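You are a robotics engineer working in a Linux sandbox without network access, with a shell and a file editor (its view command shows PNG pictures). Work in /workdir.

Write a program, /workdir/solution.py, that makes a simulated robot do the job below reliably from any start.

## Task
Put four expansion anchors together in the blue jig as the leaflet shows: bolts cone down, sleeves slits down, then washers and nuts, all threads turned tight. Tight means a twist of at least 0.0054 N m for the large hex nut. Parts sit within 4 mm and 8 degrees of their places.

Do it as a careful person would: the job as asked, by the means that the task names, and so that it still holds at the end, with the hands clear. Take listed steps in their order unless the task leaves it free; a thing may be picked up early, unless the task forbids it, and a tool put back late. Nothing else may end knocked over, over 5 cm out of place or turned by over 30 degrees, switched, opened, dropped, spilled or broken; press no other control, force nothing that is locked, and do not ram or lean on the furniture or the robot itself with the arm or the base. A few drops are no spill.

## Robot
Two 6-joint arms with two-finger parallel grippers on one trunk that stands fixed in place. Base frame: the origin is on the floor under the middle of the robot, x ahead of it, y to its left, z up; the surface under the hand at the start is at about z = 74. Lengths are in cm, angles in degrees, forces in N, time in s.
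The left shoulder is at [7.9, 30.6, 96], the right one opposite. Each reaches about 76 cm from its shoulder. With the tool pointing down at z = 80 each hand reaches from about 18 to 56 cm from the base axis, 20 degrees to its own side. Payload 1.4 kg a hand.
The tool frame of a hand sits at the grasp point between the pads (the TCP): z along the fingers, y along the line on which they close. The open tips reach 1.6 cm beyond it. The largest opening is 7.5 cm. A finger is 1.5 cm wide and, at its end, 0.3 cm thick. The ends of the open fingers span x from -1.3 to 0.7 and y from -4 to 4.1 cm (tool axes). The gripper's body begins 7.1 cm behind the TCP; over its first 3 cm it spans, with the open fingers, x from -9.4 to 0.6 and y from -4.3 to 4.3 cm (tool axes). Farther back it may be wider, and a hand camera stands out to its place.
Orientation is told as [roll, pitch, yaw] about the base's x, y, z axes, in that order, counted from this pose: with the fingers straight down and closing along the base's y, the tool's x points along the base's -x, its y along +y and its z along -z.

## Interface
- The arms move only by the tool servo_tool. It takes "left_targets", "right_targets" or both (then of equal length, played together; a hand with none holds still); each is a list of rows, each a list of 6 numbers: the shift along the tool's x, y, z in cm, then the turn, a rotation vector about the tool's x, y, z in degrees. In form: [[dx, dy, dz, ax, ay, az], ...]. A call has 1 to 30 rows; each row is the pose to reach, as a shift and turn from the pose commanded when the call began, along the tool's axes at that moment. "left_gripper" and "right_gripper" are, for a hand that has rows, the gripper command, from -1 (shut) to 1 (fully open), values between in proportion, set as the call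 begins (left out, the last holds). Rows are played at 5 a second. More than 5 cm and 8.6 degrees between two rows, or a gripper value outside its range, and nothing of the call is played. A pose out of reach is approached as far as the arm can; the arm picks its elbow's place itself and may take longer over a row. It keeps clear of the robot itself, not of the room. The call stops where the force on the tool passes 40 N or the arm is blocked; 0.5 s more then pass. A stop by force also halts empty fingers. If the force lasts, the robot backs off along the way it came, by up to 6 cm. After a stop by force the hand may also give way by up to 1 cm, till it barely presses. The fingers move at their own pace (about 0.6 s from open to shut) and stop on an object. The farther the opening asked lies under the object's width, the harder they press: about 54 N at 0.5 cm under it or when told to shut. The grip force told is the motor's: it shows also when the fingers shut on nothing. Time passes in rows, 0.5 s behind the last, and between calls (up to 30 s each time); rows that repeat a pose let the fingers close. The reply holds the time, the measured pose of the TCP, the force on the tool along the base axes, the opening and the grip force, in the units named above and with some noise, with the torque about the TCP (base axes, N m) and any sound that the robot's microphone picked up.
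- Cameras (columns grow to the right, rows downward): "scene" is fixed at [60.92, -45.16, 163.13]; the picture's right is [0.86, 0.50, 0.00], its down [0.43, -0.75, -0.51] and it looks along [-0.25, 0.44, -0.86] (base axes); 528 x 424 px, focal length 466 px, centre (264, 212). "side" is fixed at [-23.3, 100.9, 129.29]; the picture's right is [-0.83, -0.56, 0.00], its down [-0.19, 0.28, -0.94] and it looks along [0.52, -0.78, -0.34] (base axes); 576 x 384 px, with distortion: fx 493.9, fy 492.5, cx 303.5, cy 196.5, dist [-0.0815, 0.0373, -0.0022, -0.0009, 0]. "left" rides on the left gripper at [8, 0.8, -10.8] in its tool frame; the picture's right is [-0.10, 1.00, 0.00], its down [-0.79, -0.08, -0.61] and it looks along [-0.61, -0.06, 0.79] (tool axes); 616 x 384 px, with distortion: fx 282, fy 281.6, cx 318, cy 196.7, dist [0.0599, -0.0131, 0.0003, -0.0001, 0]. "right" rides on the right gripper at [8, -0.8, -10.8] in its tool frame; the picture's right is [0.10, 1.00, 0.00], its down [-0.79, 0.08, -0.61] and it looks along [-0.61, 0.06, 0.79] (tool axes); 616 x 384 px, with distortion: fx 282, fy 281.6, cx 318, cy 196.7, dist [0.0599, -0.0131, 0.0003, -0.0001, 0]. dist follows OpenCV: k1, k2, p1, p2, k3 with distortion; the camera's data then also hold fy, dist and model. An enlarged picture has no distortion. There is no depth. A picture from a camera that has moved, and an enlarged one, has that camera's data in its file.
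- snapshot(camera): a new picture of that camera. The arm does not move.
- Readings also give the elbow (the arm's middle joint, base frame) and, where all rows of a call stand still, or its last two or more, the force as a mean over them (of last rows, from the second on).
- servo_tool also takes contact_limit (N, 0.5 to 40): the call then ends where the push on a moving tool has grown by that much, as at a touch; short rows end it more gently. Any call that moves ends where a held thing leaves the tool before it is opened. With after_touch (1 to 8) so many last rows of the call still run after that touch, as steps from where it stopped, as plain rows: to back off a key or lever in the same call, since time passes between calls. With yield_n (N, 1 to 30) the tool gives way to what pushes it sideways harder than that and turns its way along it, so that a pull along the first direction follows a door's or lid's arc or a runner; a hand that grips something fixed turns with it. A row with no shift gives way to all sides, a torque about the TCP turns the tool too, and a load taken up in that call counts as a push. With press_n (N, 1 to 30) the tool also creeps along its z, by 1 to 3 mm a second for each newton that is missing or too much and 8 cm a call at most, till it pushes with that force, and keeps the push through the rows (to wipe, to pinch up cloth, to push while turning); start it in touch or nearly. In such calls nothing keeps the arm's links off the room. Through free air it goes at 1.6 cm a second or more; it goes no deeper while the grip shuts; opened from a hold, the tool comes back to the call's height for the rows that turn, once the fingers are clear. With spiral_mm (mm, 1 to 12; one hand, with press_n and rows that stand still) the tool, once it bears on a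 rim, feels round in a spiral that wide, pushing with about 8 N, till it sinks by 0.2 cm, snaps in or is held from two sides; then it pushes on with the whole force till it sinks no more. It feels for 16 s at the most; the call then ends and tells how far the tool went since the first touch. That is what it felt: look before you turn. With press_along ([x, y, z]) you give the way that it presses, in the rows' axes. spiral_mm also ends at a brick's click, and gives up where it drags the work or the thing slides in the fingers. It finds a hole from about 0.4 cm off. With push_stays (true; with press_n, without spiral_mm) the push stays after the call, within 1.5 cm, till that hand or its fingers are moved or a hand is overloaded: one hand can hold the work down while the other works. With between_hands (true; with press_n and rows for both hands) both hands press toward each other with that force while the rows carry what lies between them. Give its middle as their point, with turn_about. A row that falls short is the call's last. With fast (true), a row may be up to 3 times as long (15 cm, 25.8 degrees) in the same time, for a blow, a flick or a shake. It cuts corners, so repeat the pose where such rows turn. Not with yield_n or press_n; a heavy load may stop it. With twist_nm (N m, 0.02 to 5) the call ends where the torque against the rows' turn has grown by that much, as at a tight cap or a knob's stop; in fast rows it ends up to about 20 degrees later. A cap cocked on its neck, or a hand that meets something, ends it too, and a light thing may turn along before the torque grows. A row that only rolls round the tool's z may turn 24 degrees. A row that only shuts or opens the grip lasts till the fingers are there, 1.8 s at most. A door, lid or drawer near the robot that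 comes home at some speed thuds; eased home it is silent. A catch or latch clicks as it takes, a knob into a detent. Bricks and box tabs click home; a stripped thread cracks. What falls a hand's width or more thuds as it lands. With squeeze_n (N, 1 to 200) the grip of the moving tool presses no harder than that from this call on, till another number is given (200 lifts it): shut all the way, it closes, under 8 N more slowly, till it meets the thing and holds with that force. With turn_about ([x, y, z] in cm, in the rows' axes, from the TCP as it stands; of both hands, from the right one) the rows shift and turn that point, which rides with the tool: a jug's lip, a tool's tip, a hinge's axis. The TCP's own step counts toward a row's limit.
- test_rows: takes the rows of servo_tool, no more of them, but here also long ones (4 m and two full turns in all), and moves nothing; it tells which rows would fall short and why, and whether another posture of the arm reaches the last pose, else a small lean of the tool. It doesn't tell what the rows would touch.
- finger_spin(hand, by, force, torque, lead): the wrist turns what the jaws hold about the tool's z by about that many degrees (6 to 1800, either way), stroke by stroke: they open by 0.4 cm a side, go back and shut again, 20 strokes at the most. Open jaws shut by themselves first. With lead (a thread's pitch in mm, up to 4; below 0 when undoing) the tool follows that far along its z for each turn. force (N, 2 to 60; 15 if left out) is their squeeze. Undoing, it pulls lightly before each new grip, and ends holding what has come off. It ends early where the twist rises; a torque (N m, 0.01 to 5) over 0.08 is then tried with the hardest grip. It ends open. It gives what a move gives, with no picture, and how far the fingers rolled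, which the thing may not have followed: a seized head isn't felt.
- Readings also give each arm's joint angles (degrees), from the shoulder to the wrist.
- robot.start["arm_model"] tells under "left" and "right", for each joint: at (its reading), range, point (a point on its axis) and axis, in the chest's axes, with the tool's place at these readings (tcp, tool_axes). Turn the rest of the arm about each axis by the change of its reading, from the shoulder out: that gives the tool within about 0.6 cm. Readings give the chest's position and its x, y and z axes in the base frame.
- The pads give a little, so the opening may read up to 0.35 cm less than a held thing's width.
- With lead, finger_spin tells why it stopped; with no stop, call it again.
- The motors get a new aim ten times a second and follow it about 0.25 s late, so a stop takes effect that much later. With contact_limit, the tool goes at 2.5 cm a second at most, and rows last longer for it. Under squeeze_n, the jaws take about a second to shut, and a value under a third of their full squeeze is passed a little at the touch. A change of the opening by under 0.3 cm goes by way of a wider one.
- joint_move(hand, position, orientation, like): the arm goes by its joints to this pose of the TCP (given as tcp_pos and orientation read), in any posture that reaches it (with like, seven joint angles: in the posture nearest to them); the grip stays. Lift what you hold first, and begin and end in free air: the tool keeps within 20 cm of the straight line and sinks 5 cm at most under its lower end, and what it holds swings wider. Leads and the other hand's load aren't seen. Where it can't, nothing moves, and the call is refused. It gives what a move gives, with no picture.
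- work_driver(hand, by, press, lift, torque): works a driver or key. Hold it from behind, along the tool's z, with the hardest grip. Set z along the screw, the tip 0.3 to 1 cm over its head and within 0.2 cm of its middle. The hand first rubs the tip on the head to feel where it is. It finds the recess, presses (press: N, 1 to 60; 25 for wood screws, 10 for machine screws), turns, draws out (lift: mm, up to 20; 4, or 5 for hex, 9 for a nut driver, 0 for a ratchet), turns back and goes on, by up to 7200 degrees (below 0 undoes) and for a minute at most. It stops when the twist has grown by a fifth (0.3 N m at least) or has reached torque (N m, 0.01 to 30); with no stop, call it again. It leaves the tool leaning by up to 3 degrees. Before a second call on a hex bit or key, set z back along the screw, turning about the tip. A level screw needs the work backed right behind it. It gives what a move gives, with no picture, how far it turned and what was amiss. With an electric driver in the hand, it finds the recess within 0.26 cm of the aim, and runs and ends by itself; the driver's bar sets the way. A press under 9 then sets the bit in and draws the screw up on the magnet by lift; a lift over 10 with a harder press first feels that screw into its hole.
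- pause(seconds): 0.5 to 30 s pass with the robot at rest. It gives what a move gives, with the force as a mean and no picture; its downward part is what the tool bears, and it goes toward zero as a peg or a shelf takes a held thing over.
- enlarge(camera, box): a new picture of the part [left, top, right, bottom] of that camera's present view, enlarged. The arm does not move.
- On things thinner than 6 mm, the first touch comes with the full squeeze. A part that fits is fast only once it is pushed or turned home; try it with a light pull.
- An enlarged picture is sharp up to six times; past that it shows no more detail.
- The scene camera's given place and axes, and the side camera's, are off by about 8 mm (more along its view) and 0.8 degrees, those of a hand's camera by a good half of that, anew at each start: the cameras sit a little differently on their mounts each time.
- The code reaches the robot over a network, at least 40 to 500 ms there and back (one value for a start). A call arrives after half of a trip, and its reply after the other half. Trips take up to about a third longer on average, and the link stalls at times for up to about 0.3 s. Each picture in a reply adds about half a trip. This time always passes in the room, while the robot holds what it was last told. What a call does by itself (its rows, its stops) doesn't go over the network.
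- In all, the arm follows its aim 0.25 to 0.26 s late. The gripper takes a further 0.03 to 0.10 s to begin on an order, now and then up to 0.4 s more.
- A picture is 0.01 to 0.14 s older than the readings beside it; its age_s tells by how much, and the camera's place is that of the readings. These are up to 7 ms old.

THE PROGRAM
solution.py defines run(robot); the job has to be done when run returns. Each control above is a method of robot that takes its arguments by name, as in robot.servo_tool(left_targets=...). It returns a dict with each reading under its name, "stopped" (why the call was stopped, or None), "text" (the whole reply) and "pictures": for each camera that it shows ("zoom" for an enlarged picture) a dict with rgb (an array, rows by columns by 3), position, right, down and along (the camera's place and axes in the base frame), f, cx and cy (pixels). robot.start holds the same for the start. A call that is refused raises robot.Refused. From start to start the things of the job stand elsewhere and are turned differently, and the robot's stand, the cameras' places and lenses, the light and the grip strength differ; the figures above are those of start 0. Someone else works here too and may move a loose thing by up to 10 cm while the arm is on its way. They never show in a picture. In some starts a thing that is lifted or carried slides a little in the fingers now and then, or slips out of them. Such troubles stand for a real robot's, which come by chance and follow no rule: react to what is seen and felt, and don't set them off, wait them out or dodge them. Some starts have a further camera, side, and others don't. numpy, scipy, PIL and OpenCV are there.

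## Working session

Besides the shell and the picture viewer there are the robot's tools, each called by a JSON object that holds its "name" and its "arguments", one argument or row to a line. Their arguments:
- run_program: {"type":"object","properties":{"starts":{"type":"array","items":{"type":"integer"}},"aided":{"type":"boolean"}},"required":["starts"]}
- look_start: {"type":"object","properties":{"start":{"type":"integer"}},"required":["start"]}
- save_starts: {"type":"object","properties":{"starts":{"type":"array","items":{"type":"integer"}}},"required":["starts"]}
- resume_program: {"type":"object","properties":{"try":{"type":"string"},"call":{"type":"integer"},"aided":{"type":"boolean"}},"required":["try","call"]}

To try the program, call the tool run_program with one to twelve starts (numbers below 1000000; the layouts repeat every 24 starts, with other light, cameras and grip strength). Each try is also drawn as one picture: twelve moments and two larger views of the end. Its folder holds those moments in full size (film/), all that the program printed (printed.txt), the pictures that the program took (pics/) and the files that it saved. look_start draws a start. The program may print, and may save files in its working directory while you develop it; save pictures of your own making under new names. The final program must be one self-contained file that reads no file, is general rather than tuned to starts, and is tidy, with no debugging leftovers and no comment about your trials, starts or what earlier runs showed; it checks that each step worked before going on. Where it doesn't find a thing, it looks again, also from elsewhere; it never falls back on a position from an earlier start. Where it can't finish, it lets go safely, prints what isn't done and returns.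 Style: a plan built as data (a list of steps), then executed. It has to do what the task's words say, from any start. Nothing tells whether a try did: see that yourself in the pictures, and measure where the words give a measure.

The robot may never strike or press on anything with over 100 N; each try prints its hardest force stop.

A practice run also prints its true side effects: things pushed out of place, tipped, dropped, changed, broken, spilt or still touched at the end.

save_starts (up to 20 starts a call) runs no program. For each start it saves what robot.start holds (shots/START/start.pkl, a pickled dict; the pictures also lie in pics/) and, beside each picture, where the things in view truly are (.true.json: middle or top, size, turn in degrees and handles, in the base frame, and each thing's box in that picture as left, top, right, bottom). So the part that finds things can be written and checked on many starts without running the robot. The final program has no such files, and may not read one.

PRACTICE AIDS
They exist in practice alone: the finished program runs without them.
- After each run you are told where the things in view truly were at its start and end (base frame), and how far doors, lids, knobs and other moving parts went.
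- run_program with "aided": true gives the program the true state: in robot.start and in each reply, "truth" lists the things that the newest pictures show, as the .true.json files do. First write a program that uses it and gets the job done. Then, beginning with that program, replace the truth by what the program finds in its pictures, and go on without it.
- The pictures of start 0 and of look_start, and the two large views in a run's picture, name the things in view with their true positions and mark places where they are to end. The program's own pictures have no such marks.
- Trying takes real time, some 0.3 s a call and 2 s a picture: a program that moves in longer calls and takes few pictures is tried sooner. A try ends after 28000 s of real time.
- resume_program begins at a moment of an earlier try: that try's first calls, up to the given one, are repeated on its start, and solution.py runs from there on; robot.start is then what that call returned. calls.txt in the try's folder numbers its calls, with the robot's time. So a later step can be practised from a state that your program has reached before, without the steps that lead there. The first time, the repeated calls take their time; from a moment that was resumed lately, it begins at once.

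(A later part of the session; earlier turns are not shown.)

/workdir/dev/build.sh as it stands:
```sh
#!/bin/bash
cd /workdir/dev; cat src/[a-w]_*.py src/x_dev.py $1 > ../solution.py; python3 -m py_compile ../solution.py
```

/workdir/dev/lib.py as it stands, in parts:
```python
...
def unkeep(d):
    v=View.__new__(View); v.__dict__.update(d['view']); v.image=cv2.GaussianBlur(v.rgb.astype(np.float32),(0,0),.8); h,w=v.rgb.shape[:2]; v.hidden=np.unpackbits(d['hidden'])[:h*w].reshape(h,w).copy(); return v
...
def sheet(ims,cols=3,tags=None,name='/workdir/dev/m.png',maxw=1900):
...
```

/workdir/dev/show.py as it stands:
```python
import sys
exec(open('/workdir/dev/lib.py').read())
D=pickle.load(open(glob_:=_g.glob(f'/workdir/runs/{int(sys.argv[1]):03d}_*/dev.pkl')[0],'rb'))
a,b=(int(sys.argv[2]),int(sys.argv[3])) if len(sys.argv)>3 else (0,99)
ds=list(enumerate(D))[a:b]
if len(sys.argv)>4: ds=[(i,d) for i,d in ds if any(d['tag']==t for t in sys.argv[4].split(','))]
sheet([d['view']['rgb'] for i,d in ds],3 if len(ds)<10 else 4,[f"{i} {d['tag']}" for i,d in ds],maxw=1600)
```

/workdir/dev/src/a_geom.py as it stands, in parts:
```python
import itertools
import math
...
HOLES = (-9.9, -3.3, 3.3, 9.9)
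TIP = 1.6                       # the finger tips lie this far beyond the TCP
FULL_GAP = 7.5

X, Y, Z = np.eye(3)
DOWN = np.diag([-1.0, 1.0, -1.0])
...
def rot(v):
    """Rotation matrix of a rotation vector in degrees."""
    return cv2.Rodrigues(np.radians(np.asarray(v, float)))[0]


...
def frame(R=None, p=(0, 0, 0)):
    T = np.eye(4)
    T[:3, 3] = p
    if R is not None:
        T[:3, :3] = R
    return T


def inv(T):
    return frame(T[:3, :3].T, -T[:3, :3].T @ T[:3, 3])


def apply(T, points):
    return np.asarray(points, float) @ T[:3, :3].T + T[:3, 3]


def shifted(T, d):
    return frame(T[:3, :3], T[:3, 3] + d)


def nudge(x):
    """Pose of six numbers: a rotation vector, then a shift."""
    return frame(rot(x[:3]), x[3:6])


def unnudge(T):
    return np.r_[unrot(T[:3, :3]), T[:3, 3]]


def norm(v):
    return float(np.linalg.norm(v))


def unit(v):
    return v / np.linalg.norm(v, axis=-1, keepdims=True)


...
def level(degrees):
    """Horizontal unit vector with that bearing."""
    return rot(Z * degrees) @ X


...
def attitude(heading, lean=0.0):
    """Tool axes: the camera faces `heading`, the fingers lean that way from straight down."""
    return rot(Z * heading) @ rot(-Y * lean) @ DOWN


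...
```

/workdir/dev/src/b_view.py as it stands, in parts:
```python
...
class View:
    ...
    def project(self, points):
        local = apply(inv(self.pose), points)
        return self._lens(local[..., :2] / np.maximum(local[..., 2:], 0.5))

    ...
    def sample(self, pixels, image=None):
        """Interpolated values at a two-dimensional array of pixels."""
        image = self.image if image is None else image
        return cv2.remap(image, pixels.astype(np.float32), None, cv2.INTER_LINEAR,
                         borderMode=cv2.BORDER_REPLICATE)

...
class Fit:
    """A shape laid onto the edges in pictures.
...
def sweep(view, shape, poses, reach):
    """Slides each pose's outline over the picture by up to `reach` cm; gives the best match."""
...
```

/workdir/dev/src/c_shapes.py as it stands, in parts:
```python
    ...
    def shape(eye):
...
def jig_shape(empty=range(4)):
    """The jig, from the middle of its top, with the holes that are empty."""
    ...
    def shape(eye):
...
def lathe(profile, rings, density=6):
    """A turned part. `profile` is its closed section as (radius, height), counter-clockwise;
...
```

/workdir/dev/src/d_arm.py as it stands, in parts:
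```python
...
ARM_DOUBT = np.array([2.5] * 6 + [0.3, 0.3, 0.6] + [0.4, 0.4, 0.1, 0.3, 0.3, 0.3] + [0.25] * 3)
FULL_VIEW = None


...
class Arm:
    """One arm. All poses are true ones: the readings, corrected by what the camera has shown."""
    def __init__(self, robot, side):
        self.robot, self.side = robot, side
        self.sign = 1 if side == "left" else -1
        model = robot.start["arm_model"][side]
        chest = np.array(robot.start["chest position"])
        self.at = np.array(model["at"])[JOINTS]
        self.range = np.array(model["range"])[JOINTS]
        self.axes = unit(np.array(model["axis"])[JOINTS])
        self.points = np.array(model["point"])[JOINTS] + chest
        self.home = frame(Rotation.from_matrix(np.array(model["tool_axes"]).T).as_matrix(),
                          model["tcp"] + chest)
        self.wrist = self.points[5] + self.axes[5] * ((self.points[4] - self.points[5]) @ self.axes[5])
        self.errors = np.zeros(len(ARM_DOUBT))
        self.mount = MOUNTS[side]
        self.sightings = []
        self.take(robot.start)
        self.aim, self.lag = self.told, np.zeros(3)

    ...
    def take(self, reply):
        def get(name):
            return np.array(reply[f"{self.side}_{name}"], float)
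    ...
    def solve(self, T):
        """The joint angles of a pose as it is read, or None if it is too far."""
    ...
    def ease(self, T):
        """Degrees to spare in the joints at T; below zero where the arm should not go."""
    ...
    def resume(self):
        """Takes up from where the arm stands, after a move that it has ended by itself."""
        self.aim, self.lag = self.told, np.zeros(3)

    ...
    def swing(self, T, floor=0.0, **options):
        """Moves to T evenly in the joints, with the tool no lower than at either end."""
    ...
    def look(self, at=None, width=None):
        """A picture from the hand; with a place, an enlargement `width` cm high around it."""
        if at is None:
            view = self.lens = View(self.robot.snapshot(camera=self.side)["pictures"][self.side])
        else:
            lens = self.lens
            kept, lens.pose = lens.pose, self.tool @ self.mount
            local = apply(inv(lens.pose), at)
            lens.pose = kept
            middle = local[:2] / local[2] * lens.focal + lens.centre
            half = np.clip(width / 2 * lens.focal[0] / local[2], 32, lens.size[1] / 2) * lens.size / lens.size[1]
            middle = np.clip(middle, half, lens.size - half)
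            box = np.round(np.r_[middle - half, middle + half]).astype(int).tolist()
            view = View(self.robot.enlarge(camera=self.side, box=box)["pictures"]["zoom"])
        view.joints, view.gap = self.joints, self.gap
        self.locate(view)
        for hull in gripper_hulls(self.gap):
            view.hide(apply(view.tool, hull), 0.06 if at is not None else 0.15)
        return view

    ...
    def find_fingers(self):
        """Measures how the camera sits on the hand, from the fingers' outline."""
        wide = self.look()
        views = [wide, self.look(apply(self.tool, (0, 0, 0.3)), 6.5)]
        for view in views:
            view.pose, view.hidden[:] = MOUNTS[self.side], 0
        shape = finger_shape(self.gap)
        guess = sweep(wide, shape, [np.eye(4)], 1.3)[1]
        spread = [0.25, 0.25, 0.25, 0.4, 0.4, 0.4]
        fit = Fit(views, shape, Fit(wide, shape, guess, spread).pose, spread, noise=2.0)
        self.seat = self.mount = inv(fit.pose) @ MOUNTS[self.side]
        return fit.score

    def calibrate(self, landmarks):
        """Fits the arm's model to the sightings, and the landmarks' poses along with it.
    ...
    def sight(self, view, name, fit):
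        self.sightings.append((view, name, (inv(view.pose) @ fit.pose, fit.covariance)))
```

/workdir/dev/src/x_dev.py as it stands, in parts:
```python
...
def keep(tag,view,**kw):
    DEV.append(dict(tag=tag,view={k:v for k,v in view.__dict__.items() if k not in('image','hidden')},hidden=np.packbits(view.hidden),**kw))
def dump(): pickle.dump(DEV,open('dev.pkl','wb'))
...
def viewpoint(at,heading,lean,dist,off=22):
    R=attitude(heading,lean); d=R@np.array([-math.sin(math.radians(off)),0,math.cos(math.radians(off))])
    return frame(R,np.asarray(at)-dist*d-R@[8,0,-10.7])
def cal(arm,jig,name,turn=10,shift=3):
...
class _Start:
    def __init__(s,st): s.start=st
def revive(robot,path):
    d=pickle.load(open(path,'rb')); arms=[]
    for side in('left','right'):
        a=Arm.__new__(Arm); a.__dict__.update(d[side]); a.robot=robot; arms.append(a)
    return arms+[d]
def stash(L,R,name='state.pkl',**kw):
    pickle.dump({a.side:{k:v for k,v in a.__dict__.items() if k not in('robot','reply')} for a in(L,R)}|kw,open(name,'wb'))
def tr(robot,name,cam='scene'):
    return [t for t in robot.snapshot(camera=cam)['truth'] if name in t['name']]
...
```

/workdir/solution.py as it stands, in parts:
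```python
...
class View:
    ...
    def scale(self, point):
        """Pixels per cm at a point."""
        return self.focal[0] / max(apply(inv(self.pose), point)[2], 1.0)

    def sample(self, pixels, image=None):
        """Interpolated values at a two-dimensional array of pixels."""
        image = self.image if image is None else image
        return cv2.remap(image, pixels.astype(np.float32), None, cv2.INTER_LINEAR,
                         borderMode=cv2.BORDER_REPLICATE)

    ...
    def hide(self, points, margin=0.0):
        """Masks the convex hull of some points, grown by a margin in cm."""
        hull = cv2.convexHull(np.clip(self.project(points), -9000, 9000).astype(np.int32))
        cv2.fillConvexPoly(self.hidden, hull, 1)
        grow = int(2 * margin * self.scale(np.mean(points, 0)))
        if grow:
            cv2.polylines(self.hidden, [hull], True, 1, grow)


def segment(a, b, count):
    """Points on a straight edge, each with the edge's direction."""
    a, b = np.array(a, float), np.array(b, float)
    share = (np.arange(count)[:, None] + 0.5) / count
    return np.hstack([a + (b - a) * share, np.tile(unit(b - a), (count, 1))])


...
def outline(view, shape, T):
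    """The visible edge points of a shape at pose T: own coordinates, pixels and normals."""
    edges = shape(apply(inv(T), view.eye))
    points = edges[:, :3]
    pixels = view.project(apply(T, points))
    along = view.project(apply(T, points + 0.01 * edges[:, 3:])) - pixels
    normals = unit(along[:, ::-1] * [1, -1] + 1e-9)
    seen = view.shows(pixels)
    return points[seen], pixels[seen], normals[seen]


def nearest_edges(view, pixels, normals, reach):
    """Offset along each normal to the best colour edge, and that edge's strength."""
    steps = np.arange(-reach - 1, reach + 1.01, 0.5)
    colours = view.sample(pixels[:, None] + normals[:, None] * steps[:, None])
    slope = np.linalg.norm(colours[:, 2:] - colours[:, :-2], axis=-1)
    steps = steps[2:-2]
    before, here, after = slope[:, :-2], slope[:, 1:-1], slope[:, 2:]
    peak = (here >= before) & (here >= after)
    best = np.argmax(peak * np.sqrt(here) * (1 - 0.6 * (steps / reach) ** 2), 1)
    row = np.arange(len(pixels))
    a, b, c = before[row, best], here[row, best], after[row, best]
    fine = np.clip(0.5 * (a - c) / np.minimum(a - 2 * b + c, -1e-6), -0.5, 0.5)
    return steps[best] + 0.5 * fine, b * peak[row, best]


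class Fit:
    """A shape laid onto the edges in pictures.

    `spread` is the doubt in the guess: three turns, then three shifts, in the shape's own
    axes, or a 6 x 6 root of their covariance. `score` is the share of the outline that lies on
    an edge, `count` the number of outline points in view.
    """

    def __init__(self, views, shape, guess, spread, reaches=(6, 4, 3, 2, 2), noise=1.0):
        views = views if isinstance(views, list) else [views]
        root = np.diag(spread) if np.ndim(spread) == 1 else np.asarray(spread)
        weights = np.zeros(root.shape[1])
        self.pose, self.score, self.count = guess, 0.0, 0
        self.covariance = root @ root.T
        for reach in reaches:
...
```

View /workdir/dev/m.png

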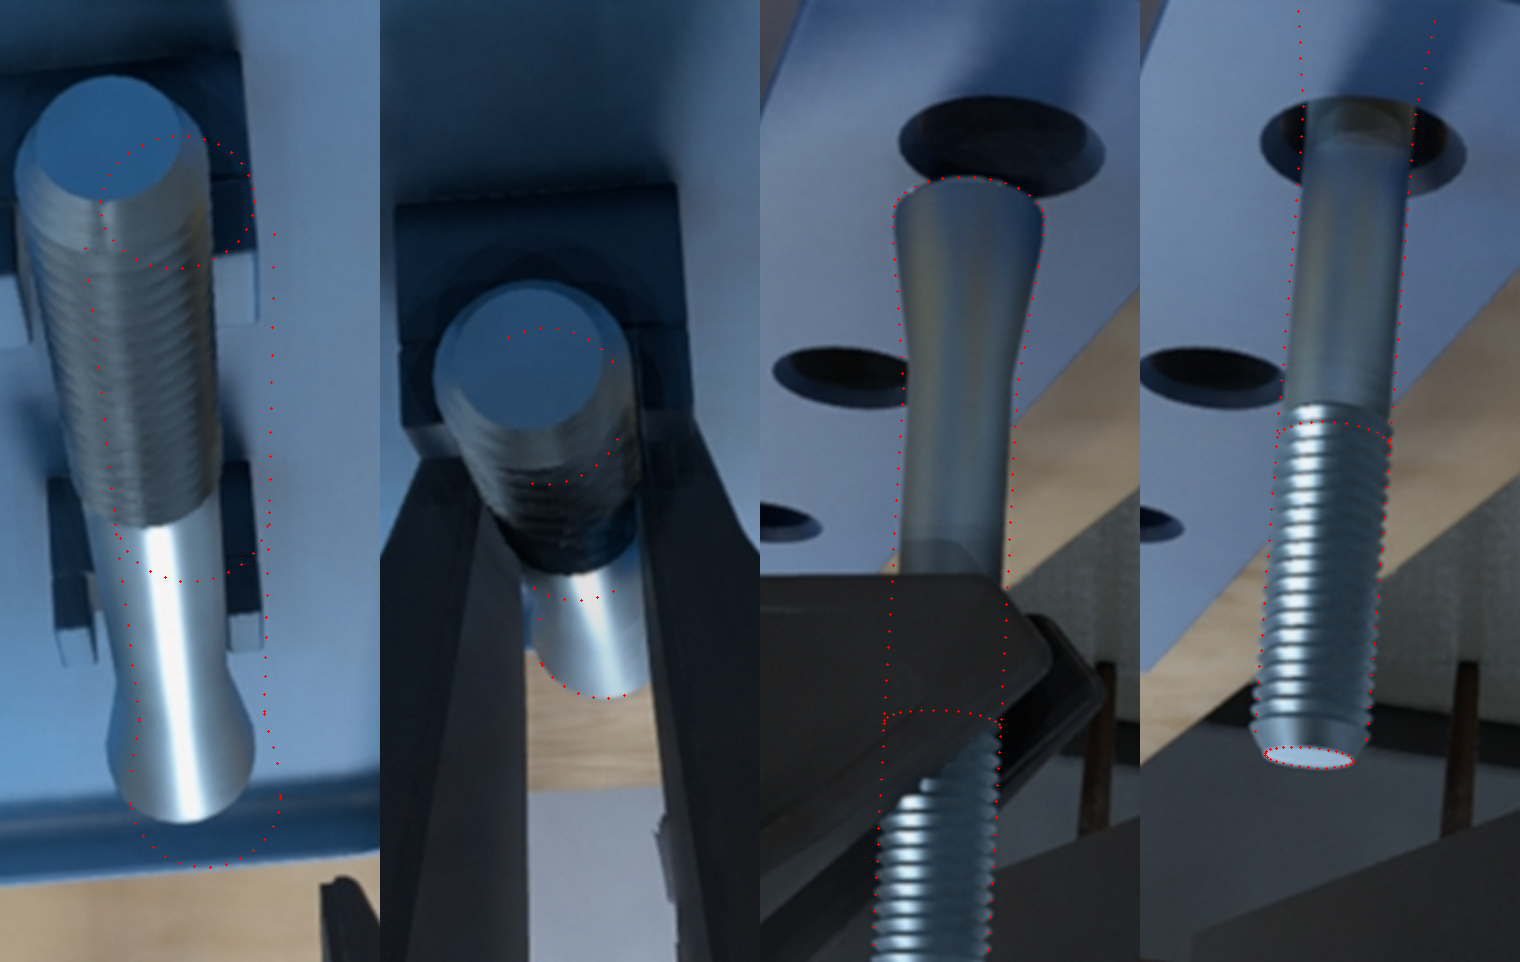

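```bash
cd /workdir; cat >> dev/lib.py <<'E'
def unwrap(v,T,z0,z1,w=1.5,s=100,grid=.2):
    e=apply(inv(T),v.eye); t=unit(np.array([-e[1],e[0],0]))
    r,z=np.meshgrid(np.arange(-w*s,w*s+1)/s,np.arange(z1*s,z0*s,-1)/s)
    im=v.sample(v.project(apply(T,r[...,None]*t+z[...,None]*Z)),v.rgb.astype(np.float32)).clip(0,255).astype(np.uint8)
    for zz in np.arange(np.ceil(z0*2)/2,z1,.5):
        y=int(round((z1-zz)*s)); cv2.putText(im,f'{zz:.1f}',(0,y+4),0,.35,(255,255,0))
        for rr in np.arange(-int(w/grid),int(w/grid)+1)*grid: cv2.circle(im,(int(round((rr+w)*s)),y),1 if abs(rr)<.01 else 0,(255,0,0),-1)
    return im
def load(n): return pickle.load(open(_g.glob(f'/workdir/runs/{n:03d}_*/dev.pkl')[0],'rb'))
E
cat > dev/t9.py <<'E'
exec(open('/workdir/dev/lib.py').read())
D=load(8)
jig=frame(rot(Z*92.1),(27.3,4.2,77.4)); v=unkeep(D[6]); s,g=sweep(v,jig_shape(),[jig],1.); 
f=Fit([v,unkeep(D[9])],jig_shape(),g,[1,1,1,.5,.5,.3]); print(f.score,unnudge(f.pose)); J=f.pose
v=unkeep(D[4]); s,g=sweep(v,jig_shape(),[jig],1.); f=Fit(v,jig_shape(),g,[1,1,1,.5,.5,.3]); print(f.score,unnudge(f.pose))
ims=[unwrap(unkeep(D[9]),J@frame(None,(-9.9,0,-2.6)),2,9.5,s=120),unwrap(unkeep(D[7]),J@frame(None,(-9.9,0,.3)),-.5,7,s=120)]
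sheet(ims,2)
E
python3 dev/t9.py
```

```text
0.5708502024291497 [ 0.32  0.74 92.21 26.75  4.15 76.83]
0.8275862068965517 [ 0.06  0.04 92.11 27.08  4.21 77.41]
```

View /workdir/dev/m.png

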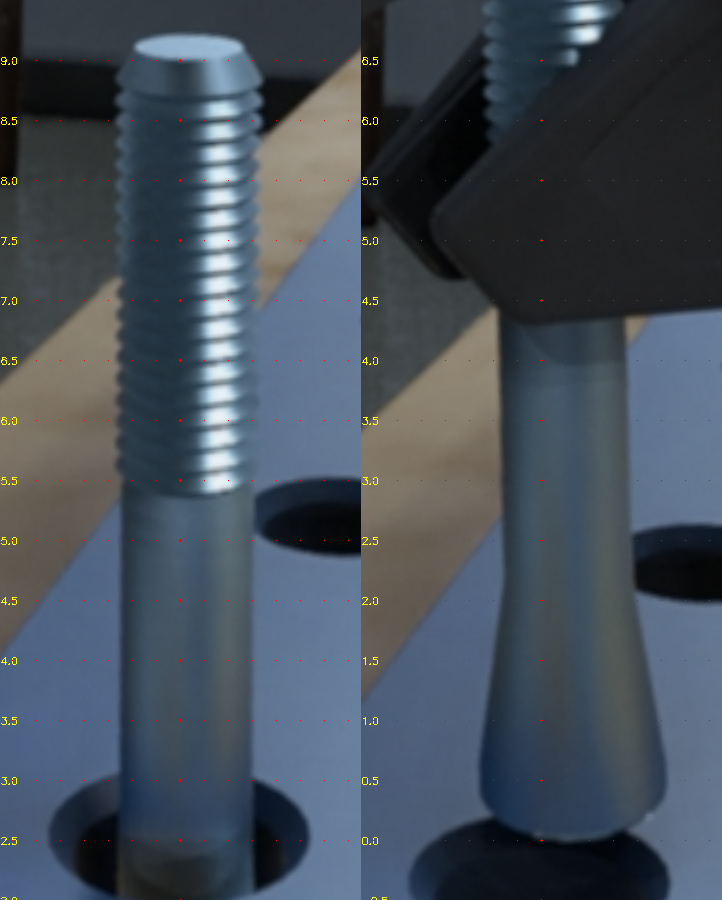

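```bash
cd /workdir; cat > dev/src/b_view.py <<'E'


# ------------------------------------------------------------------ pictures

class View:
    """A picture without distortion, the pose of its camera, and a mask of what is hidden."""

    def __init__(self, picture):
        self.rgb = np.asarray(picture["rgb"])
        axes = np.array([picture["right"], picture["down"], picture["along"]], float).T
        self.pose = self.told = frame(Rotation.from_matrix(axes).as_matrix(), picture["position"])
        self.focal = np.array([picture["f"], picture.get("fy", picture["f"])], float)
        self.centre = np.array([picture["cx"], picture["cy"]], float) - 0.5
        self.size = np.array(self.rgb.shape[1::-1])
        self.hidden = np.zeros(self.rgb.shape[:2], np.uint8)
        if np.any(picture.get("dist", 0)):
            K = np.vstack([np.c_[np.diag(self.focal), self.centre], Z])
            source, _ = cv2.initUndistortRectifyMap(K, np.array(picture["dist"], float), None, K,
                                                    self.size.tolist(), cv2.CV_32FC2)
            self.rgb = cv2.remap(self.rgb, source, None, cv2.INTER_CUBIC, borderMode=cv2.BORDER_REPLICATE)
            self.hidden[((source < 2) | (source > self.size - 3)).any(-1)] = 1
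        self.image = cv2.GaussianBlur(self.rgb.astype(np.float32), (0, 0), 0.8)

    @property
    def eye(self):
        return self.pose[:3, 3]

    def project(self, points):
        local = apply(inv(self.pose), points)
        return local[..., :2] / np.maximum(local[..., 2:], 0.5) * self.focal + self.centre

    def ray(self, pixels):
        xy = (np.asarray(pixels, float) - self.centre) / self.focal
        return unit(np.concatenate([xy, np.ones_like(xy[..., :1])], -1)) @ self.pose[:3, :3].T

    def on_level(self, pixels, z):
        ray = self.ray(pixels)
        return self.eye + ray * (z - self.eye[2]) / np.minimum(ray[..., 2:], -1e-3)

    def scale(self, point):
        """Pixels per cm at a point."""
        return self.focal[0] / max(apply(inv(self.pose), point)[2], 1.0)

    def sample(self, pixels, image=None):
        """Interpolated values at a two-dimensional array of pixels."""
        image = self.image if image is None else image
        return cv2.remap(image, pixels.astype(np.float32), None, cv2.INTER_LINEAR,
                         borderMode=cv2.BORDER_REPLICATE)

    def shows(self, pixels, margin=3):
        inside = ((pixels >= margin) & (pixels < self.size - margin)).all(-1)
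        at = np.clip(pixels, 0, self.size - 1).astype(int)
        return inside & (self.hidden[at[..., 1], at[..., 0]] == 0)

    def hide(self, points, margin=0.0):
        """Masks the convex hull of some points, grown by a margin in cm."""
        hull = cv2.convexHull(np.clip(self.project(points), -9000, 9000).astype(np.int32))
        cv2.fillConvexPoly(self.hidden, hull, 1)
        grow = int(2 * margin * self.scale(np.mean(points, 0)))
        if grow:
            cv2.polylines(self.hidden, [hull], True, 1, grow)

    def without(self, points, margin=0.0):
        """A copy of the picture with one more thing masked."""
        other = copy.copy(self)
        other.hidden = self.hidden.copy()
        other.hide(points, margin)
        return other

    def edge_maps(self, blur):
        """How much each pixel looks like an edge, for twelve directions of the edge's normal."""
        image = cv2.GaussianBlur(self.image, (0, 0), 0.5 * blur)
        dx, dy = (cv2.Sobel(image, cv2.CV_32F, *order) * math.sqrt(blur) / 8 for order in ((1, 0), (0, 1)))
        xx, xy, yy = (dx * dx).sum(-1), (dx * dy).sum(-1), (dy * dy).sum(-1)
        maps = []
        for angle in np.arange(12) * np.pi / 12:
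            c, s = math.cos(angle), math.sin(angle)
            across = np.maximum(c * c * xx + 2 * c * s * xy + s * s * yy, 0)
            along, across = np.sqrt(np.maximum(xx + yy - across, 0)), np.sqrt(across)
            edge = np.maximum(across - 1.5 * along, 0) / (across + 5)
            edge[self.hidden > 0] = UNSEEN
            edge[[0, -1]] = edge[:, [0, -1]] = UNSEEN
            maps.append(cv2.GaussianBlur(edge, (0, 0), 0.5 * blur))
        return np.array(maps)


def segment(a, b, count):
    """Points on a straight edge, each with the edge's direction."""
    a, b = np.array(a, float), np.array(b, float)
    share = (np.arange(count)[:, None] + 0.5) / count
    return np.hstack([a + (b - a) * share, np.tile(unit(b - a), (count, 1))])


def ring(radius, z, count, x=0.0):
    angle = np.arange(count) * 2 * np.pi / count
    c, s, o = np.cos(angle), np.sin(angle), np.zeros(count)
    return np.stack([x + radius * c, radius * s, z + o, -s, c, o], 1)


def outline(view, shape, T, everywhere=False):
    """The visible edge points of a shape at pose T: own coordinates, pixels and normals."""
    edges = shape(apply(inv(T), view.eye))
    points = edges[:, :3]
    pixels = view.project(apply(T, points))
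    along = view.project(apply(T, points + 0.01 * edges[:, 3:])) - pixels
    normals = unit(along[:, ::-1] * [1, -1] + 1e-9)
    seen = view.shows(pixels) | everywhere
    return points[seen], pixels[seen], normals[seen]


def grid(step, *reaches):
    """Shifts at that spacing along some vectors, either way and as far as each is long."""
    shifts = np.zeros((1, 3))
    for reach in reaches:
        count = round(norm(reach) / step)
        shifts = (shifts[:, None] + np.linspace(-1, 1, 2 * count + 1)[:, None] * reach).reshape(-1, 3)
    return shifts


def match(view, maps, shape, T, shifts):
    """How well a shape's outline lies on edges, for each shift of it from the pose T."""
    points, _, normals = outline(view, shape, T, everywhere=True)
    bins = np.round(np.arctan2(normals[:, 1], normals[:, 0]) / np.pi * 12).astype(np.int32) % 12
    local = apply(inv(view.pose) @ T, points).astype(np.float32).T
    moves = (shifts @ view.pose[:3, :3]).astype(np.float32).T[:, :, None]
    depth = np.maximum(local[2] + moves[2], 1.0)
    column, row = (np.clip((local[k] + moves[k]) / depth * float(view.focal[k]) + float(view.centre[k] + 0.5),
                           0, view.size[k] - 1).astype(np.int32) for k in (0, 1))
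    return maps[bins, row, column].mean(1)


def search(view, shape, poses, step, *reaches):
    """The best match among some poses, each shifted over a grid: its score and pose."""
    maps = view.edge_maps(max(1.0, step * view.scale(poses[0][:3, 3])))
    shifts, best = grid(step, *reaches), (-1.0, None)
    for T in poses:
        scores = match(view, maps, shape, T, shifts)
        if scores.max() > best[0]:
            best = float(scores.max()), shifted(T, shifts[scores.argmax()])
    return best


def nearest_edges(view, pixels, normals, reach):
    """Offset along each normal to the best colour edge, and that edge's strength."""
    steps = np.arange(-reach - 1, reach + 1.01, 0.5)
    colours = view.sample(pixels[:, None] + normals[:, None] * steps[:, None])
    slope = np.linalg.norm(colours[:, 2:] - colours[:, :-2], axis=-1)
    steps = steps[2:-2]
    before, here, after = slope[:, :-2], slope[:, 1:-1], slope[:, 2:]
    peak = (here >= before) & (here >= after)
    best = np.argmax(peak * np.sqrt(here) * (1 - 0.6 * (steps / reach) ** 2), 1)
    row = np.arange(len(pixels))
    a, b, c = before[row, best], here[row, best], after[row, best]
    fine = np.clip(0.5 * (a - c) / np.minimum(a - 2 * b + c, -1e-6), -0.5, 0.5)
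    return steps[best] + 0.5 * fine, b * peak[row, best]


class Fit:
    """A shape laid onto the edges in pictures.

    `spread` is the doubt in the guess: three turns, then three shifts, in the shape's own
    axes, or a root of their covariance. `score` is the share of the outline that lies on an
    edge, `count` the number of outline points in view.
    """

    def __init__(self, views, shape, guess, spread, reaches=(5, 4, 3, 2, 2), start=None):
        views = views if isinstance(views, list) else [views]
        root = np.diag(spread) if np.ndim(spread) == 1 else np.asarray(spread)
        self.pose, self.score, self.count = guess if start is None else start, 0.0, 0
        self.covariance = root @ root.T
        weights = np.linalg.pinv(root) @ unnudge(inv(guess) @ self.pose)
        self.pose = guess @ nudge(root @ weights)
        for reach in reaches:
            rows, misses, strengths = [], [], []
            for view in views:
                points, pixels, normals = outline(view, shape, self.pose)
                if len(points) < 4:
                    continue
                grain = max(1.0, view.scale(apply(self.pose, points.mean(0))) / 35)
                offsets, strength = nearest_edges(view, pixels, normals, reach * grain)
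                moved = [view.project(apply(guess @ nudge(root @ (weights + 0.01 * e)), points))
                         for e in np.eye(len(weights))]
                rows.append(np.stack([((m - pixels) * normals).sum(1) for m in moved], 1) / 0.01 / grain)
                misses.append(offsets / grain)
                strengths.append(strength)
            if not rows:
                return
            J, miss, strength = np.vstack(rows), np.concatenate(misses), np.concatenate(strengths)
            trust = np.clip((strength - 1.5) / 6, 0, 1)
            step = np.zeros(len(weights))
            for width in reach * np.array([1.0, 0.5, 0.3, 0.2, 0.2]):
                w = trust / (1 + ((miss - J @ step) / width) ** 2) ** 2
                normal = J.T @ (J * w[:, None]) + np.eye(len(weights))
                step = np.linalg.solve(normal, J.T @ (w * miss) - weights)
            weights = weights + step
            self.pose = guess @ nudge(root @ weights)
            self.covariance = root @ np.linalg.inv(normal) @ root.T
            self.score = float(np.mean((abs(miss - J @ step) < 0.9) & (strength > 3)))
            self.count = len(miss)

    @property
    def place(self):
        return self.pose[:3, 3]
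E
python3 - <<'E'
import re
p='/workdir/dev/src/a_geom.py'; s=open(p).read()
s=s.replace("import itertools","import copy\nimport itertools").replace("FULL_GAP = 7.5\n","FULL_GAP = 7.5\nUNSEEN = 0.15                   # the match granted to an edge that is out of view\n")
open(p,'w').write(s)
p='/workdir/dev/src/d_arm.py'; s=open(p).read()
s=s.replace("FULL_VIEW = None\n","")
s=s.replace("""        guess = sweep(wide, shape, [np.eye(4)], 1.3)[1]
        spread = [0.25, 0.25, 0.25, 0.4, 0.4, 0.4]
        fit = Fit(views, shape, Fit(wide, shape, guess, spread).pose, spread, noise=2.0)
""","""        start = search(wide, shape, [np.eye(4)], 0.12, 1.2 * X, 1.2 * Y, 1.2 * Z)[1]
        for some in (views[:1], views):
            fit = Fit(some, shape, np.eye(4), [0.2, 0.2, 0.2, 0.4, 0.4, 0.4], start=start)
            start = fit.pose
""")
s=s.replace("""            lens = self.lens
            kept, lens.pose = lens.pose, self.tool @ self.mount
            local = apply(inv(lens.pose), at)
            lens.pose = kept
""","""            lens, local = self.lens, apply(inv(self.tool @ self.mount), at)
""")
open(p,'w').write(s)
p='/workdir/dev/src/x_dev.py'; s=open(p).read()
s=s[:s.index('def revive')]+'''def revive(robot,path):
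    d=pickle.load(open(path,'rb')); arms=[]
    for side in('left','right'):
        a=Arm.__new__(Arm); a.__dict__.update(d[side]); a.robot=robot; a.sightings=[]; a.take(robot.start); a.lens=View.__new__(View); a.lens.__dict__.update(d['lens'+side]); arms.append(a)
    return arms+[d]
def stash(L,R,name='state.pkl',**kw):
    pickle.dump({a.side:{k:v for k,v in a.__dict__.items() if k not in('robot','reply','sightings','lens')} for a in(L,R)}|{'lens'+a.side:{k:getattr(a.lens,k) for k in('focal','centre','size')} for a in(L,R)}|kw,open(name,'wb'))
'''+s[s.index('def tr('):]
open(p,'w').write(s)
E
cat >> dev/src/c_shapes.py <<'E'


BOLT = lathe([(0, 0), (0.78, 0), (0.78, 0.12), (0.545, 2.0), (0.545, 5.45), (0.575, 5.46), (0.58, 8.6),
              (0.6, 8.7), (0.45, 9), (0, 9)], [(0.78, 0), (0.575, 5.46), (0.45, 9)])
SLEEVE = lathe([(0.63, 0), (0.8, 0), (0.8, 6.6), (0.63, 6.6)], [(0.8, 0), (0.8, 6.6), (0.63, 6.6)])
WASHER = lathe([(0.65, 0), (1.2, 0), (1.2, 0.25), (0.65, 0.25)], [(1.2, 0), (1.2, 0.25), (0.65, 0.25)])
E
python3 - <<'E'
import json,glob
d=json.load(open('/workdir/shots/0/pics/000_scene.true.json')); L=d if isinstance(d,list) else d['things']
seen=set()
for t in L:
    if t['name'] not in seen: print(t); seen.add(t['name'])
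E
cat > dev/exp3.py <<'E'
def run(robot):
    st=_Start(pickle.load(open('/workdir/shots/0/start.pkl','rb')))
    L,R=Arm(st,'left'),Arm(st,'right'); c=pickle.load(open('/workdir/runs/007_start0/cal.pkl','rb'))
    for a in(L,R):
        a.robot=robot; a.errors,a.mount,a.seat=c[a.side]; a.take(robot.start); a.resume()
    jig=frame(rot(Z*92.1),(27.1,4.2,77.4)); off=np.array([-.13,.6,0])
    try:
        L.look(); R.look()
        R.swing(shifted(R.tool,Z*8))
        for h,l,d in[(90,0,22),(30,20,22),(0,0,22),(60,30,25),(130,10,24)]:
            V=viewpoint(jig[:3,3]-Y*3+Z*2,h,l,d)
            if R.ease(V)<3: continue
            R.swing(V); v=R.look(); s,g=search(v,jig_shape((2,3)),[jig],.12,X,Y,Z*.6); f=Fit(v,jig_shape((2,3)),g,[1,1,1,.5,.5,.5]); print(s,f.score,unnudge(f.pose)); keep('jig',v,T=f.pose); R.sight(v,'jig',f)
            keep('boltz',R.look(apply(f.pose,(-9.9,0,4)),8),T=f.pose)
        jig=R.calibrate({'jig':(jig,.3,.1)})['jig']; print(R.errors,R.misses)
        R.swing(frame(attitude(0),(32,-20,92)))
        for name,p,hs in[('sleeve',(51.8,-16.1,79),[(0,20),(70,20)]),('washer',(45.8,-16.1,75.4),[(90,0),(0,0)]),('nut',(34.5,-28.7,74.5),[(0,0),(40,25),(-60,0)])]:
            for h,l in hs:
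                p=np.array(p); V=viewpoint(p+off,h,l,19 if name=='sleeve' else 17,25)
                if R.ease(V)<3: print('no',name,h); continue
                R.swing(V); keep(name,R.look(p+off,9 if name=='sleeve' else 4.5),p=p+off)
        stash(L,R,jig=jig)
    finally: dump()
E
dev/build.sh exp3.py
```

```text
{'name': 'blue anchor jig', 'centre': [38.5, 7.4, 75.7], 'size': [26.0, 5.0, 3.4], 'yaw': 14.0, 'tilt': 0, 'foot_top_z': [74.0, 77.4], 'box': [233, 163, 353, 216]}
{'name': 'large cone bolt', 'centre': [40.1, 31.3, 76.0], 'size': [1.6, 1.6, 9.0], 'yaw': 4.0, 'tilt': 90, 'foot_top_z': [75.1, 76.9], 'box': [337, 105, 355, 134]}
{'name': 'long slit sleeve', 'centre': [51.8, -16.1, 77.7], 'size': [1.6, 1.6, 6.6], 'yaw': -90.0, 'tilt': 0, 'foot_top_z': [74.4, 81.0], 'box': [290, 293, 301, 312]}
{'name': 'large washer', 'centre': [45.8, -16.1, 75.4], 'size': [2.4, 2.3, 0.2], 'yaw': -90.0, 'tilt': 0, 'foot_top_z': [75.3, 75.5], 'box': [262, 286, 274, 298]}
{'name': 'large hex nut', 'centre': [43.3, -36.4, 74.5], 'size': [1.9, 2.2, 1.0], 'yaw': -78.0, 'tilt': 0, 'foot_top_z': [74.0, 75.0], 'box': [193, 373, 206, 385]}
```

{"name": "resume_program", "arguments": {
  "try": "runs/008_start0",
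  "call": 93,
  "aided": true
}}

```text
start 0: the program ran to its end; ended at 220 s after 30 calls; force stops 0; side effects: m12 bolt is still touched; picture: runs/009_start0/film.png
truly, at the start (base frame, cm): blue anchor jig middle [38.5, 7.4, 75.7], turned 14.0 degrees; large cone bolt middle [40.1, 31.3, 76.0], turned 4.0 degrees; long slit sleeve middle [51.8, -16.1, 77.7], turned -90.0 degrees; large washer middle [45.8, -16.1, 75.4], turned -90.0 degrees; large cone bolt middle [44.6, 31.6, 76.0], turned -176.0 degrees; long slit sleeve middle [51.8, -20.7, 77.7], turned -70.0 degrees; large washer middle [45.8, -20.7, 75.4], turned -90.0 degrees; large cone bolt middle [48.9, 31.9, 76.0], turned 4.0 degrees; long slit sleeve middle [51.8, -25.3, 77.7], turned -50.0 degrees; large washer middle [45.8, -25.3, 75.4], turned -90.0 degrees; large cone bolt middle [53.3, 32.2, 76.0], turned 4.0 degrees; long slit sleeve middle [51.8, -29.9, 77.7], turned -30.0 degrees; large washer middle [45.8, -29.9, 75.4], turned -90.0 degrees; large hex nut middle [43.3, -36.4, 74.5], turned -78.0 degrees; large hex nut middle [35.8, -8.5, 74.5], turned 117.0 degrees; large hex nut middle [34.5, -28.7, 74.5], turned -110.0 degrees
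truly, at the end (base frame, cm): blue anchor jig middle [27.4, 3.4, 75.7], turned -88.0 degrees; large cone bolt middle [27.7, -6.4, 79.7], turned -125.0 degrees; long slit sleeve middle [52.8, -16.2, 77.7], turned -88.0 degrees; large washer middle [46.8, -16.9, 75.4], turned -89.0 degrees; large cone bolt middle [44.4, 31.7, 76.0], turned 3.0 degrees; long slit sleeve middle [52.7, -20.8, 77.7], turned -72.0 degrees; large washer middle [46.7, -20.5, 75.4], turned -92.0 degrees; large cone bolt middle [48.9, 32.0, 76.0], turned 4.0 degrees; long slit sleeve middle [52.5, -25.4, 77.7], turned -53.0 degrees; large washer middle [46.5, -25.1, 75.4], turned -93.0 degrees; large cone bolt middle [53.3, 32.2, 76.0], turned 4.0 degrees; long slit sleeve middle [52.3, -30.0, 77.7], turned -33.0 degrees; large washer middle [46.3, -29.7, 75.4], turned -93.0 degrees; large hex nut middle [43.3, -36.4, 74.5], turned -78.0 degrees; large hex nut middle [30.1, -11.2, 74.5], turned -179.0 degrees; large hex nut middle [34.5, -28.7, 74.5], turned -110.0 degrees
0.3528318405151367 0.5714285714285714 [-0.31  0.37 92.07 27.15  4.1  77.03]
0.35006117820739746 0.601063829787234 [-0.48  0.57 92.19 27.17  4.08 77.09]
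0.5379968285560608 0.8564356435643564 [-0.9   0.02 91.69 27.31  4.95 76.99]
0.3586142957210541 0.6791666666666667 [-0.01 -0.14 92.32 26.99  4.36 77.13]
[ 0.62 -0.05 -0.46 -0.27  0.31 -2.69  0.06  0.1   0.87  0.09 -0.4   0.    0.16  0.5   0.17 -0.24  0.57 -0.04] [[-0.46 -0.03  0.74  0.94  0.73  0.52]
 [-0.49 -0.69  0.2   0.69  0.83  0.45]
 [ 0.85 -1.57  0.18 -2.63  0.2   0.28]
 [-0.67  0.61 -1.23 -0.76 -2.74 -1.42]]
```

```bash
cd /workdir; tail -2 runs/008_start0/calls.txt; head -3 runs/008_start0/calls.txt;  tail -1 runs/009_start0/calls.txt; python3 dev/show.py 9
```

```text
144 235.4 s enlarge
145 239.2 s servo_tool
1 0.2 s snapshot
2 0.6 s enlarge
3 1.8 s snapshot
123 220.1 s enlarge
```

View /workdir/dev/m.png

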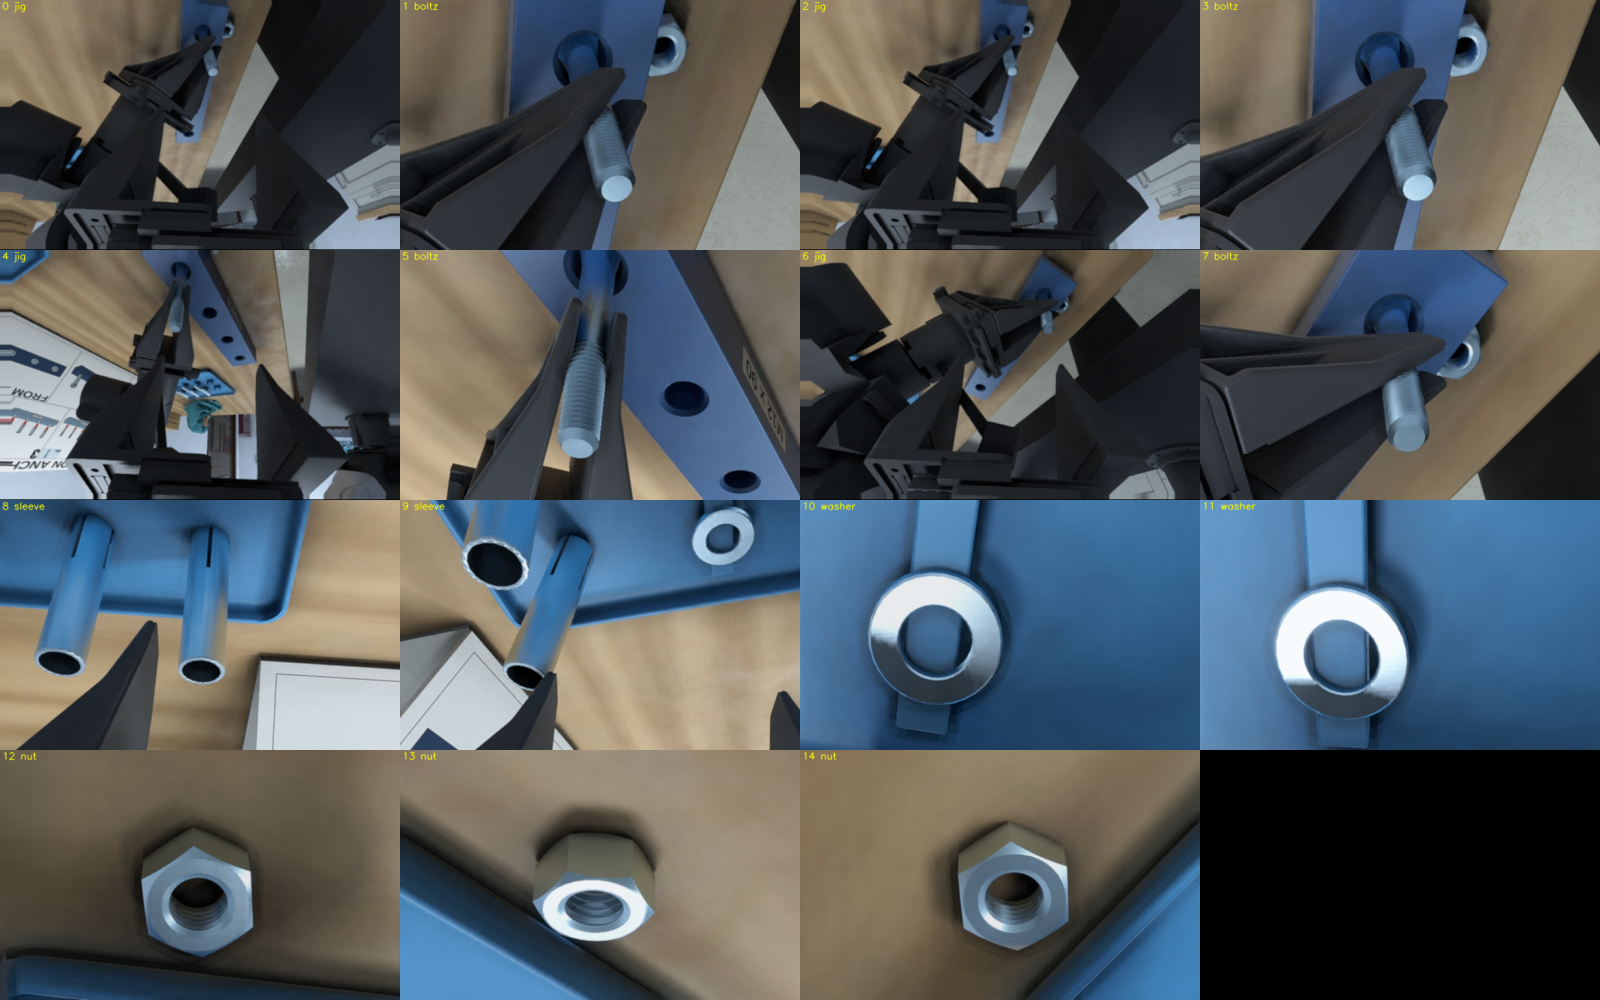

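```bash
cd /workdir; cat >> dev/src/c_shapes.py <<'E'


def nut_shape(eye):
    """The nut, from the middle of its underside, with two flats facing along y."""
    turns = np.arange(6) * 60.0
    corners = np.array([level(turn) for turn in turns]) * NUT_FLATS / math.sqrt(3)
    faces = [eye @ level(turn + 30) > NUT_FLATS / 2 for turn in turns]
    top, edges = Z * NUT_HEIGHT, [ring(0.85, NUT_HEIGHT, 24), ring(0.6, NUT_HEIGHT, 24)]
    for k in range(6):
        a, b = corners[k], corners[(k + 1) % 6]
        for corner in (a, b):
            edges.append(segment(corner + top - 0.13 * Z, (a + b) / 2 + top - 0.035 * Z, 3))
            if faces[k]:
                edges.append(segment(corner + 0.13 * Z, (a + b) / 2 + 0.035 * Z, 2))
        if faces[k] != faces[k - 1]:
            edges.append(segment(a + 0.13 * Z, a + top - 0.13 * Z, 3))
    return np.vstack(edges)
E
sed -i 's/^TIP = 1.6 /NUT_FLATS, NUT_HEIGHT = 1.9, 1.0\nTIP = 1.6 /' dev/src/a_geom.py
cat >> dev/lib.py <<'E'
def over(v,shape,T,half=1.6,size=500):
    pts,P,_=outline(v,shape,T); c=(P.min(0)+P.max(0))/2; h=max(half*v.scale(T[:3,3]),(P.max(0)-P.min(0)).max()*.55); k=size/(2*h)
    M=np.array([[k,0,size/2-k*c[0]],[0,k,size/2-k*c[1]]]); im=cv2.warpAffine(v.rgb,M,(size,size),flags=cv2.INTER_CUBIC)
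    for p in (P-c)*k+size/2: cv2.circle(im,tuple(np.round(p).astype(int)),1,(255,0,0),-1)
    return im
E
cat > dev/t9.py <<'E'
exec(open('/workdir/dev/lib.py').read())
D=load(9); ims=[]
for i,sh,z,yaws in[(8,SLEEVE,74.4,[0]),(9,SLEEVE,74.4,[0]),(10,WASHER,75.25,[0]),(12,nut_shape,74,range(0,60,10)),(13,nut_shape,74,range(0,60,10)),(14,nut_shape,74,range(0,60,10))]:
    v=unkeep(D[i]); p=D[i]['p']; t0=time.time()
    s,g=search(v,sh,[frame(rot(Z*y),(p[0],p[1],z)) for y in yaws],.06,2*X,2*Y); t1=time.time()
    f=Fit(v,sh,g,[.5,.5,10*(len(yaws)>1),.5,.5,.5]); print(i,round(s,2),round(f.score,2),f.count,unnudge(f.pose),np.sqrt(np.diag(f.covariance)),round(t1-t0,2),round(time.time()-t1,2))
    ims.append(over(v,sh,f.pose))
sheet(ims,3)
E
python3 dev/t9.py
```

```text
8 0.56 0.87 127 [  0.01   0.19   0.    51.74 -15.32  74.36] [0.11 0.3  0.   0.05 0.01 0.05] 0.19 0.03
9 0.15 0.23 118 [ -0.06  -0.15   0.    53.05 -16.63  74.46] [0.41 0.28 0.   0.04 0.06 0.08] 0.17 0.02
10 0.63 0.86 76 [ -0.     0.03   0.    46.73 -15.1   75.34] [0.48 0.48 0.   0.01 0.02 0.06] 0.16 0.02
12 0.47 0.57 98 [  0.     0.08  10.18  34.6  -28.19  74.19] [0.47 0.46 0.86 0.04 0.01 0.07] 0.31 0.03
13 0.55 0.65 102 [  0.04   0.05  10.22  34.46 -28.08  74.26] [0.44 0.45 1.6  0.09 0.06 0.07] 0.3 0.03
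14 0.46 0.54 98 [ -0.01   0.01  10.09  34.58 -28.25  74.16] [0.45 0.46 0.85 0.02 0.03 0.07] 0.44 0.03
```

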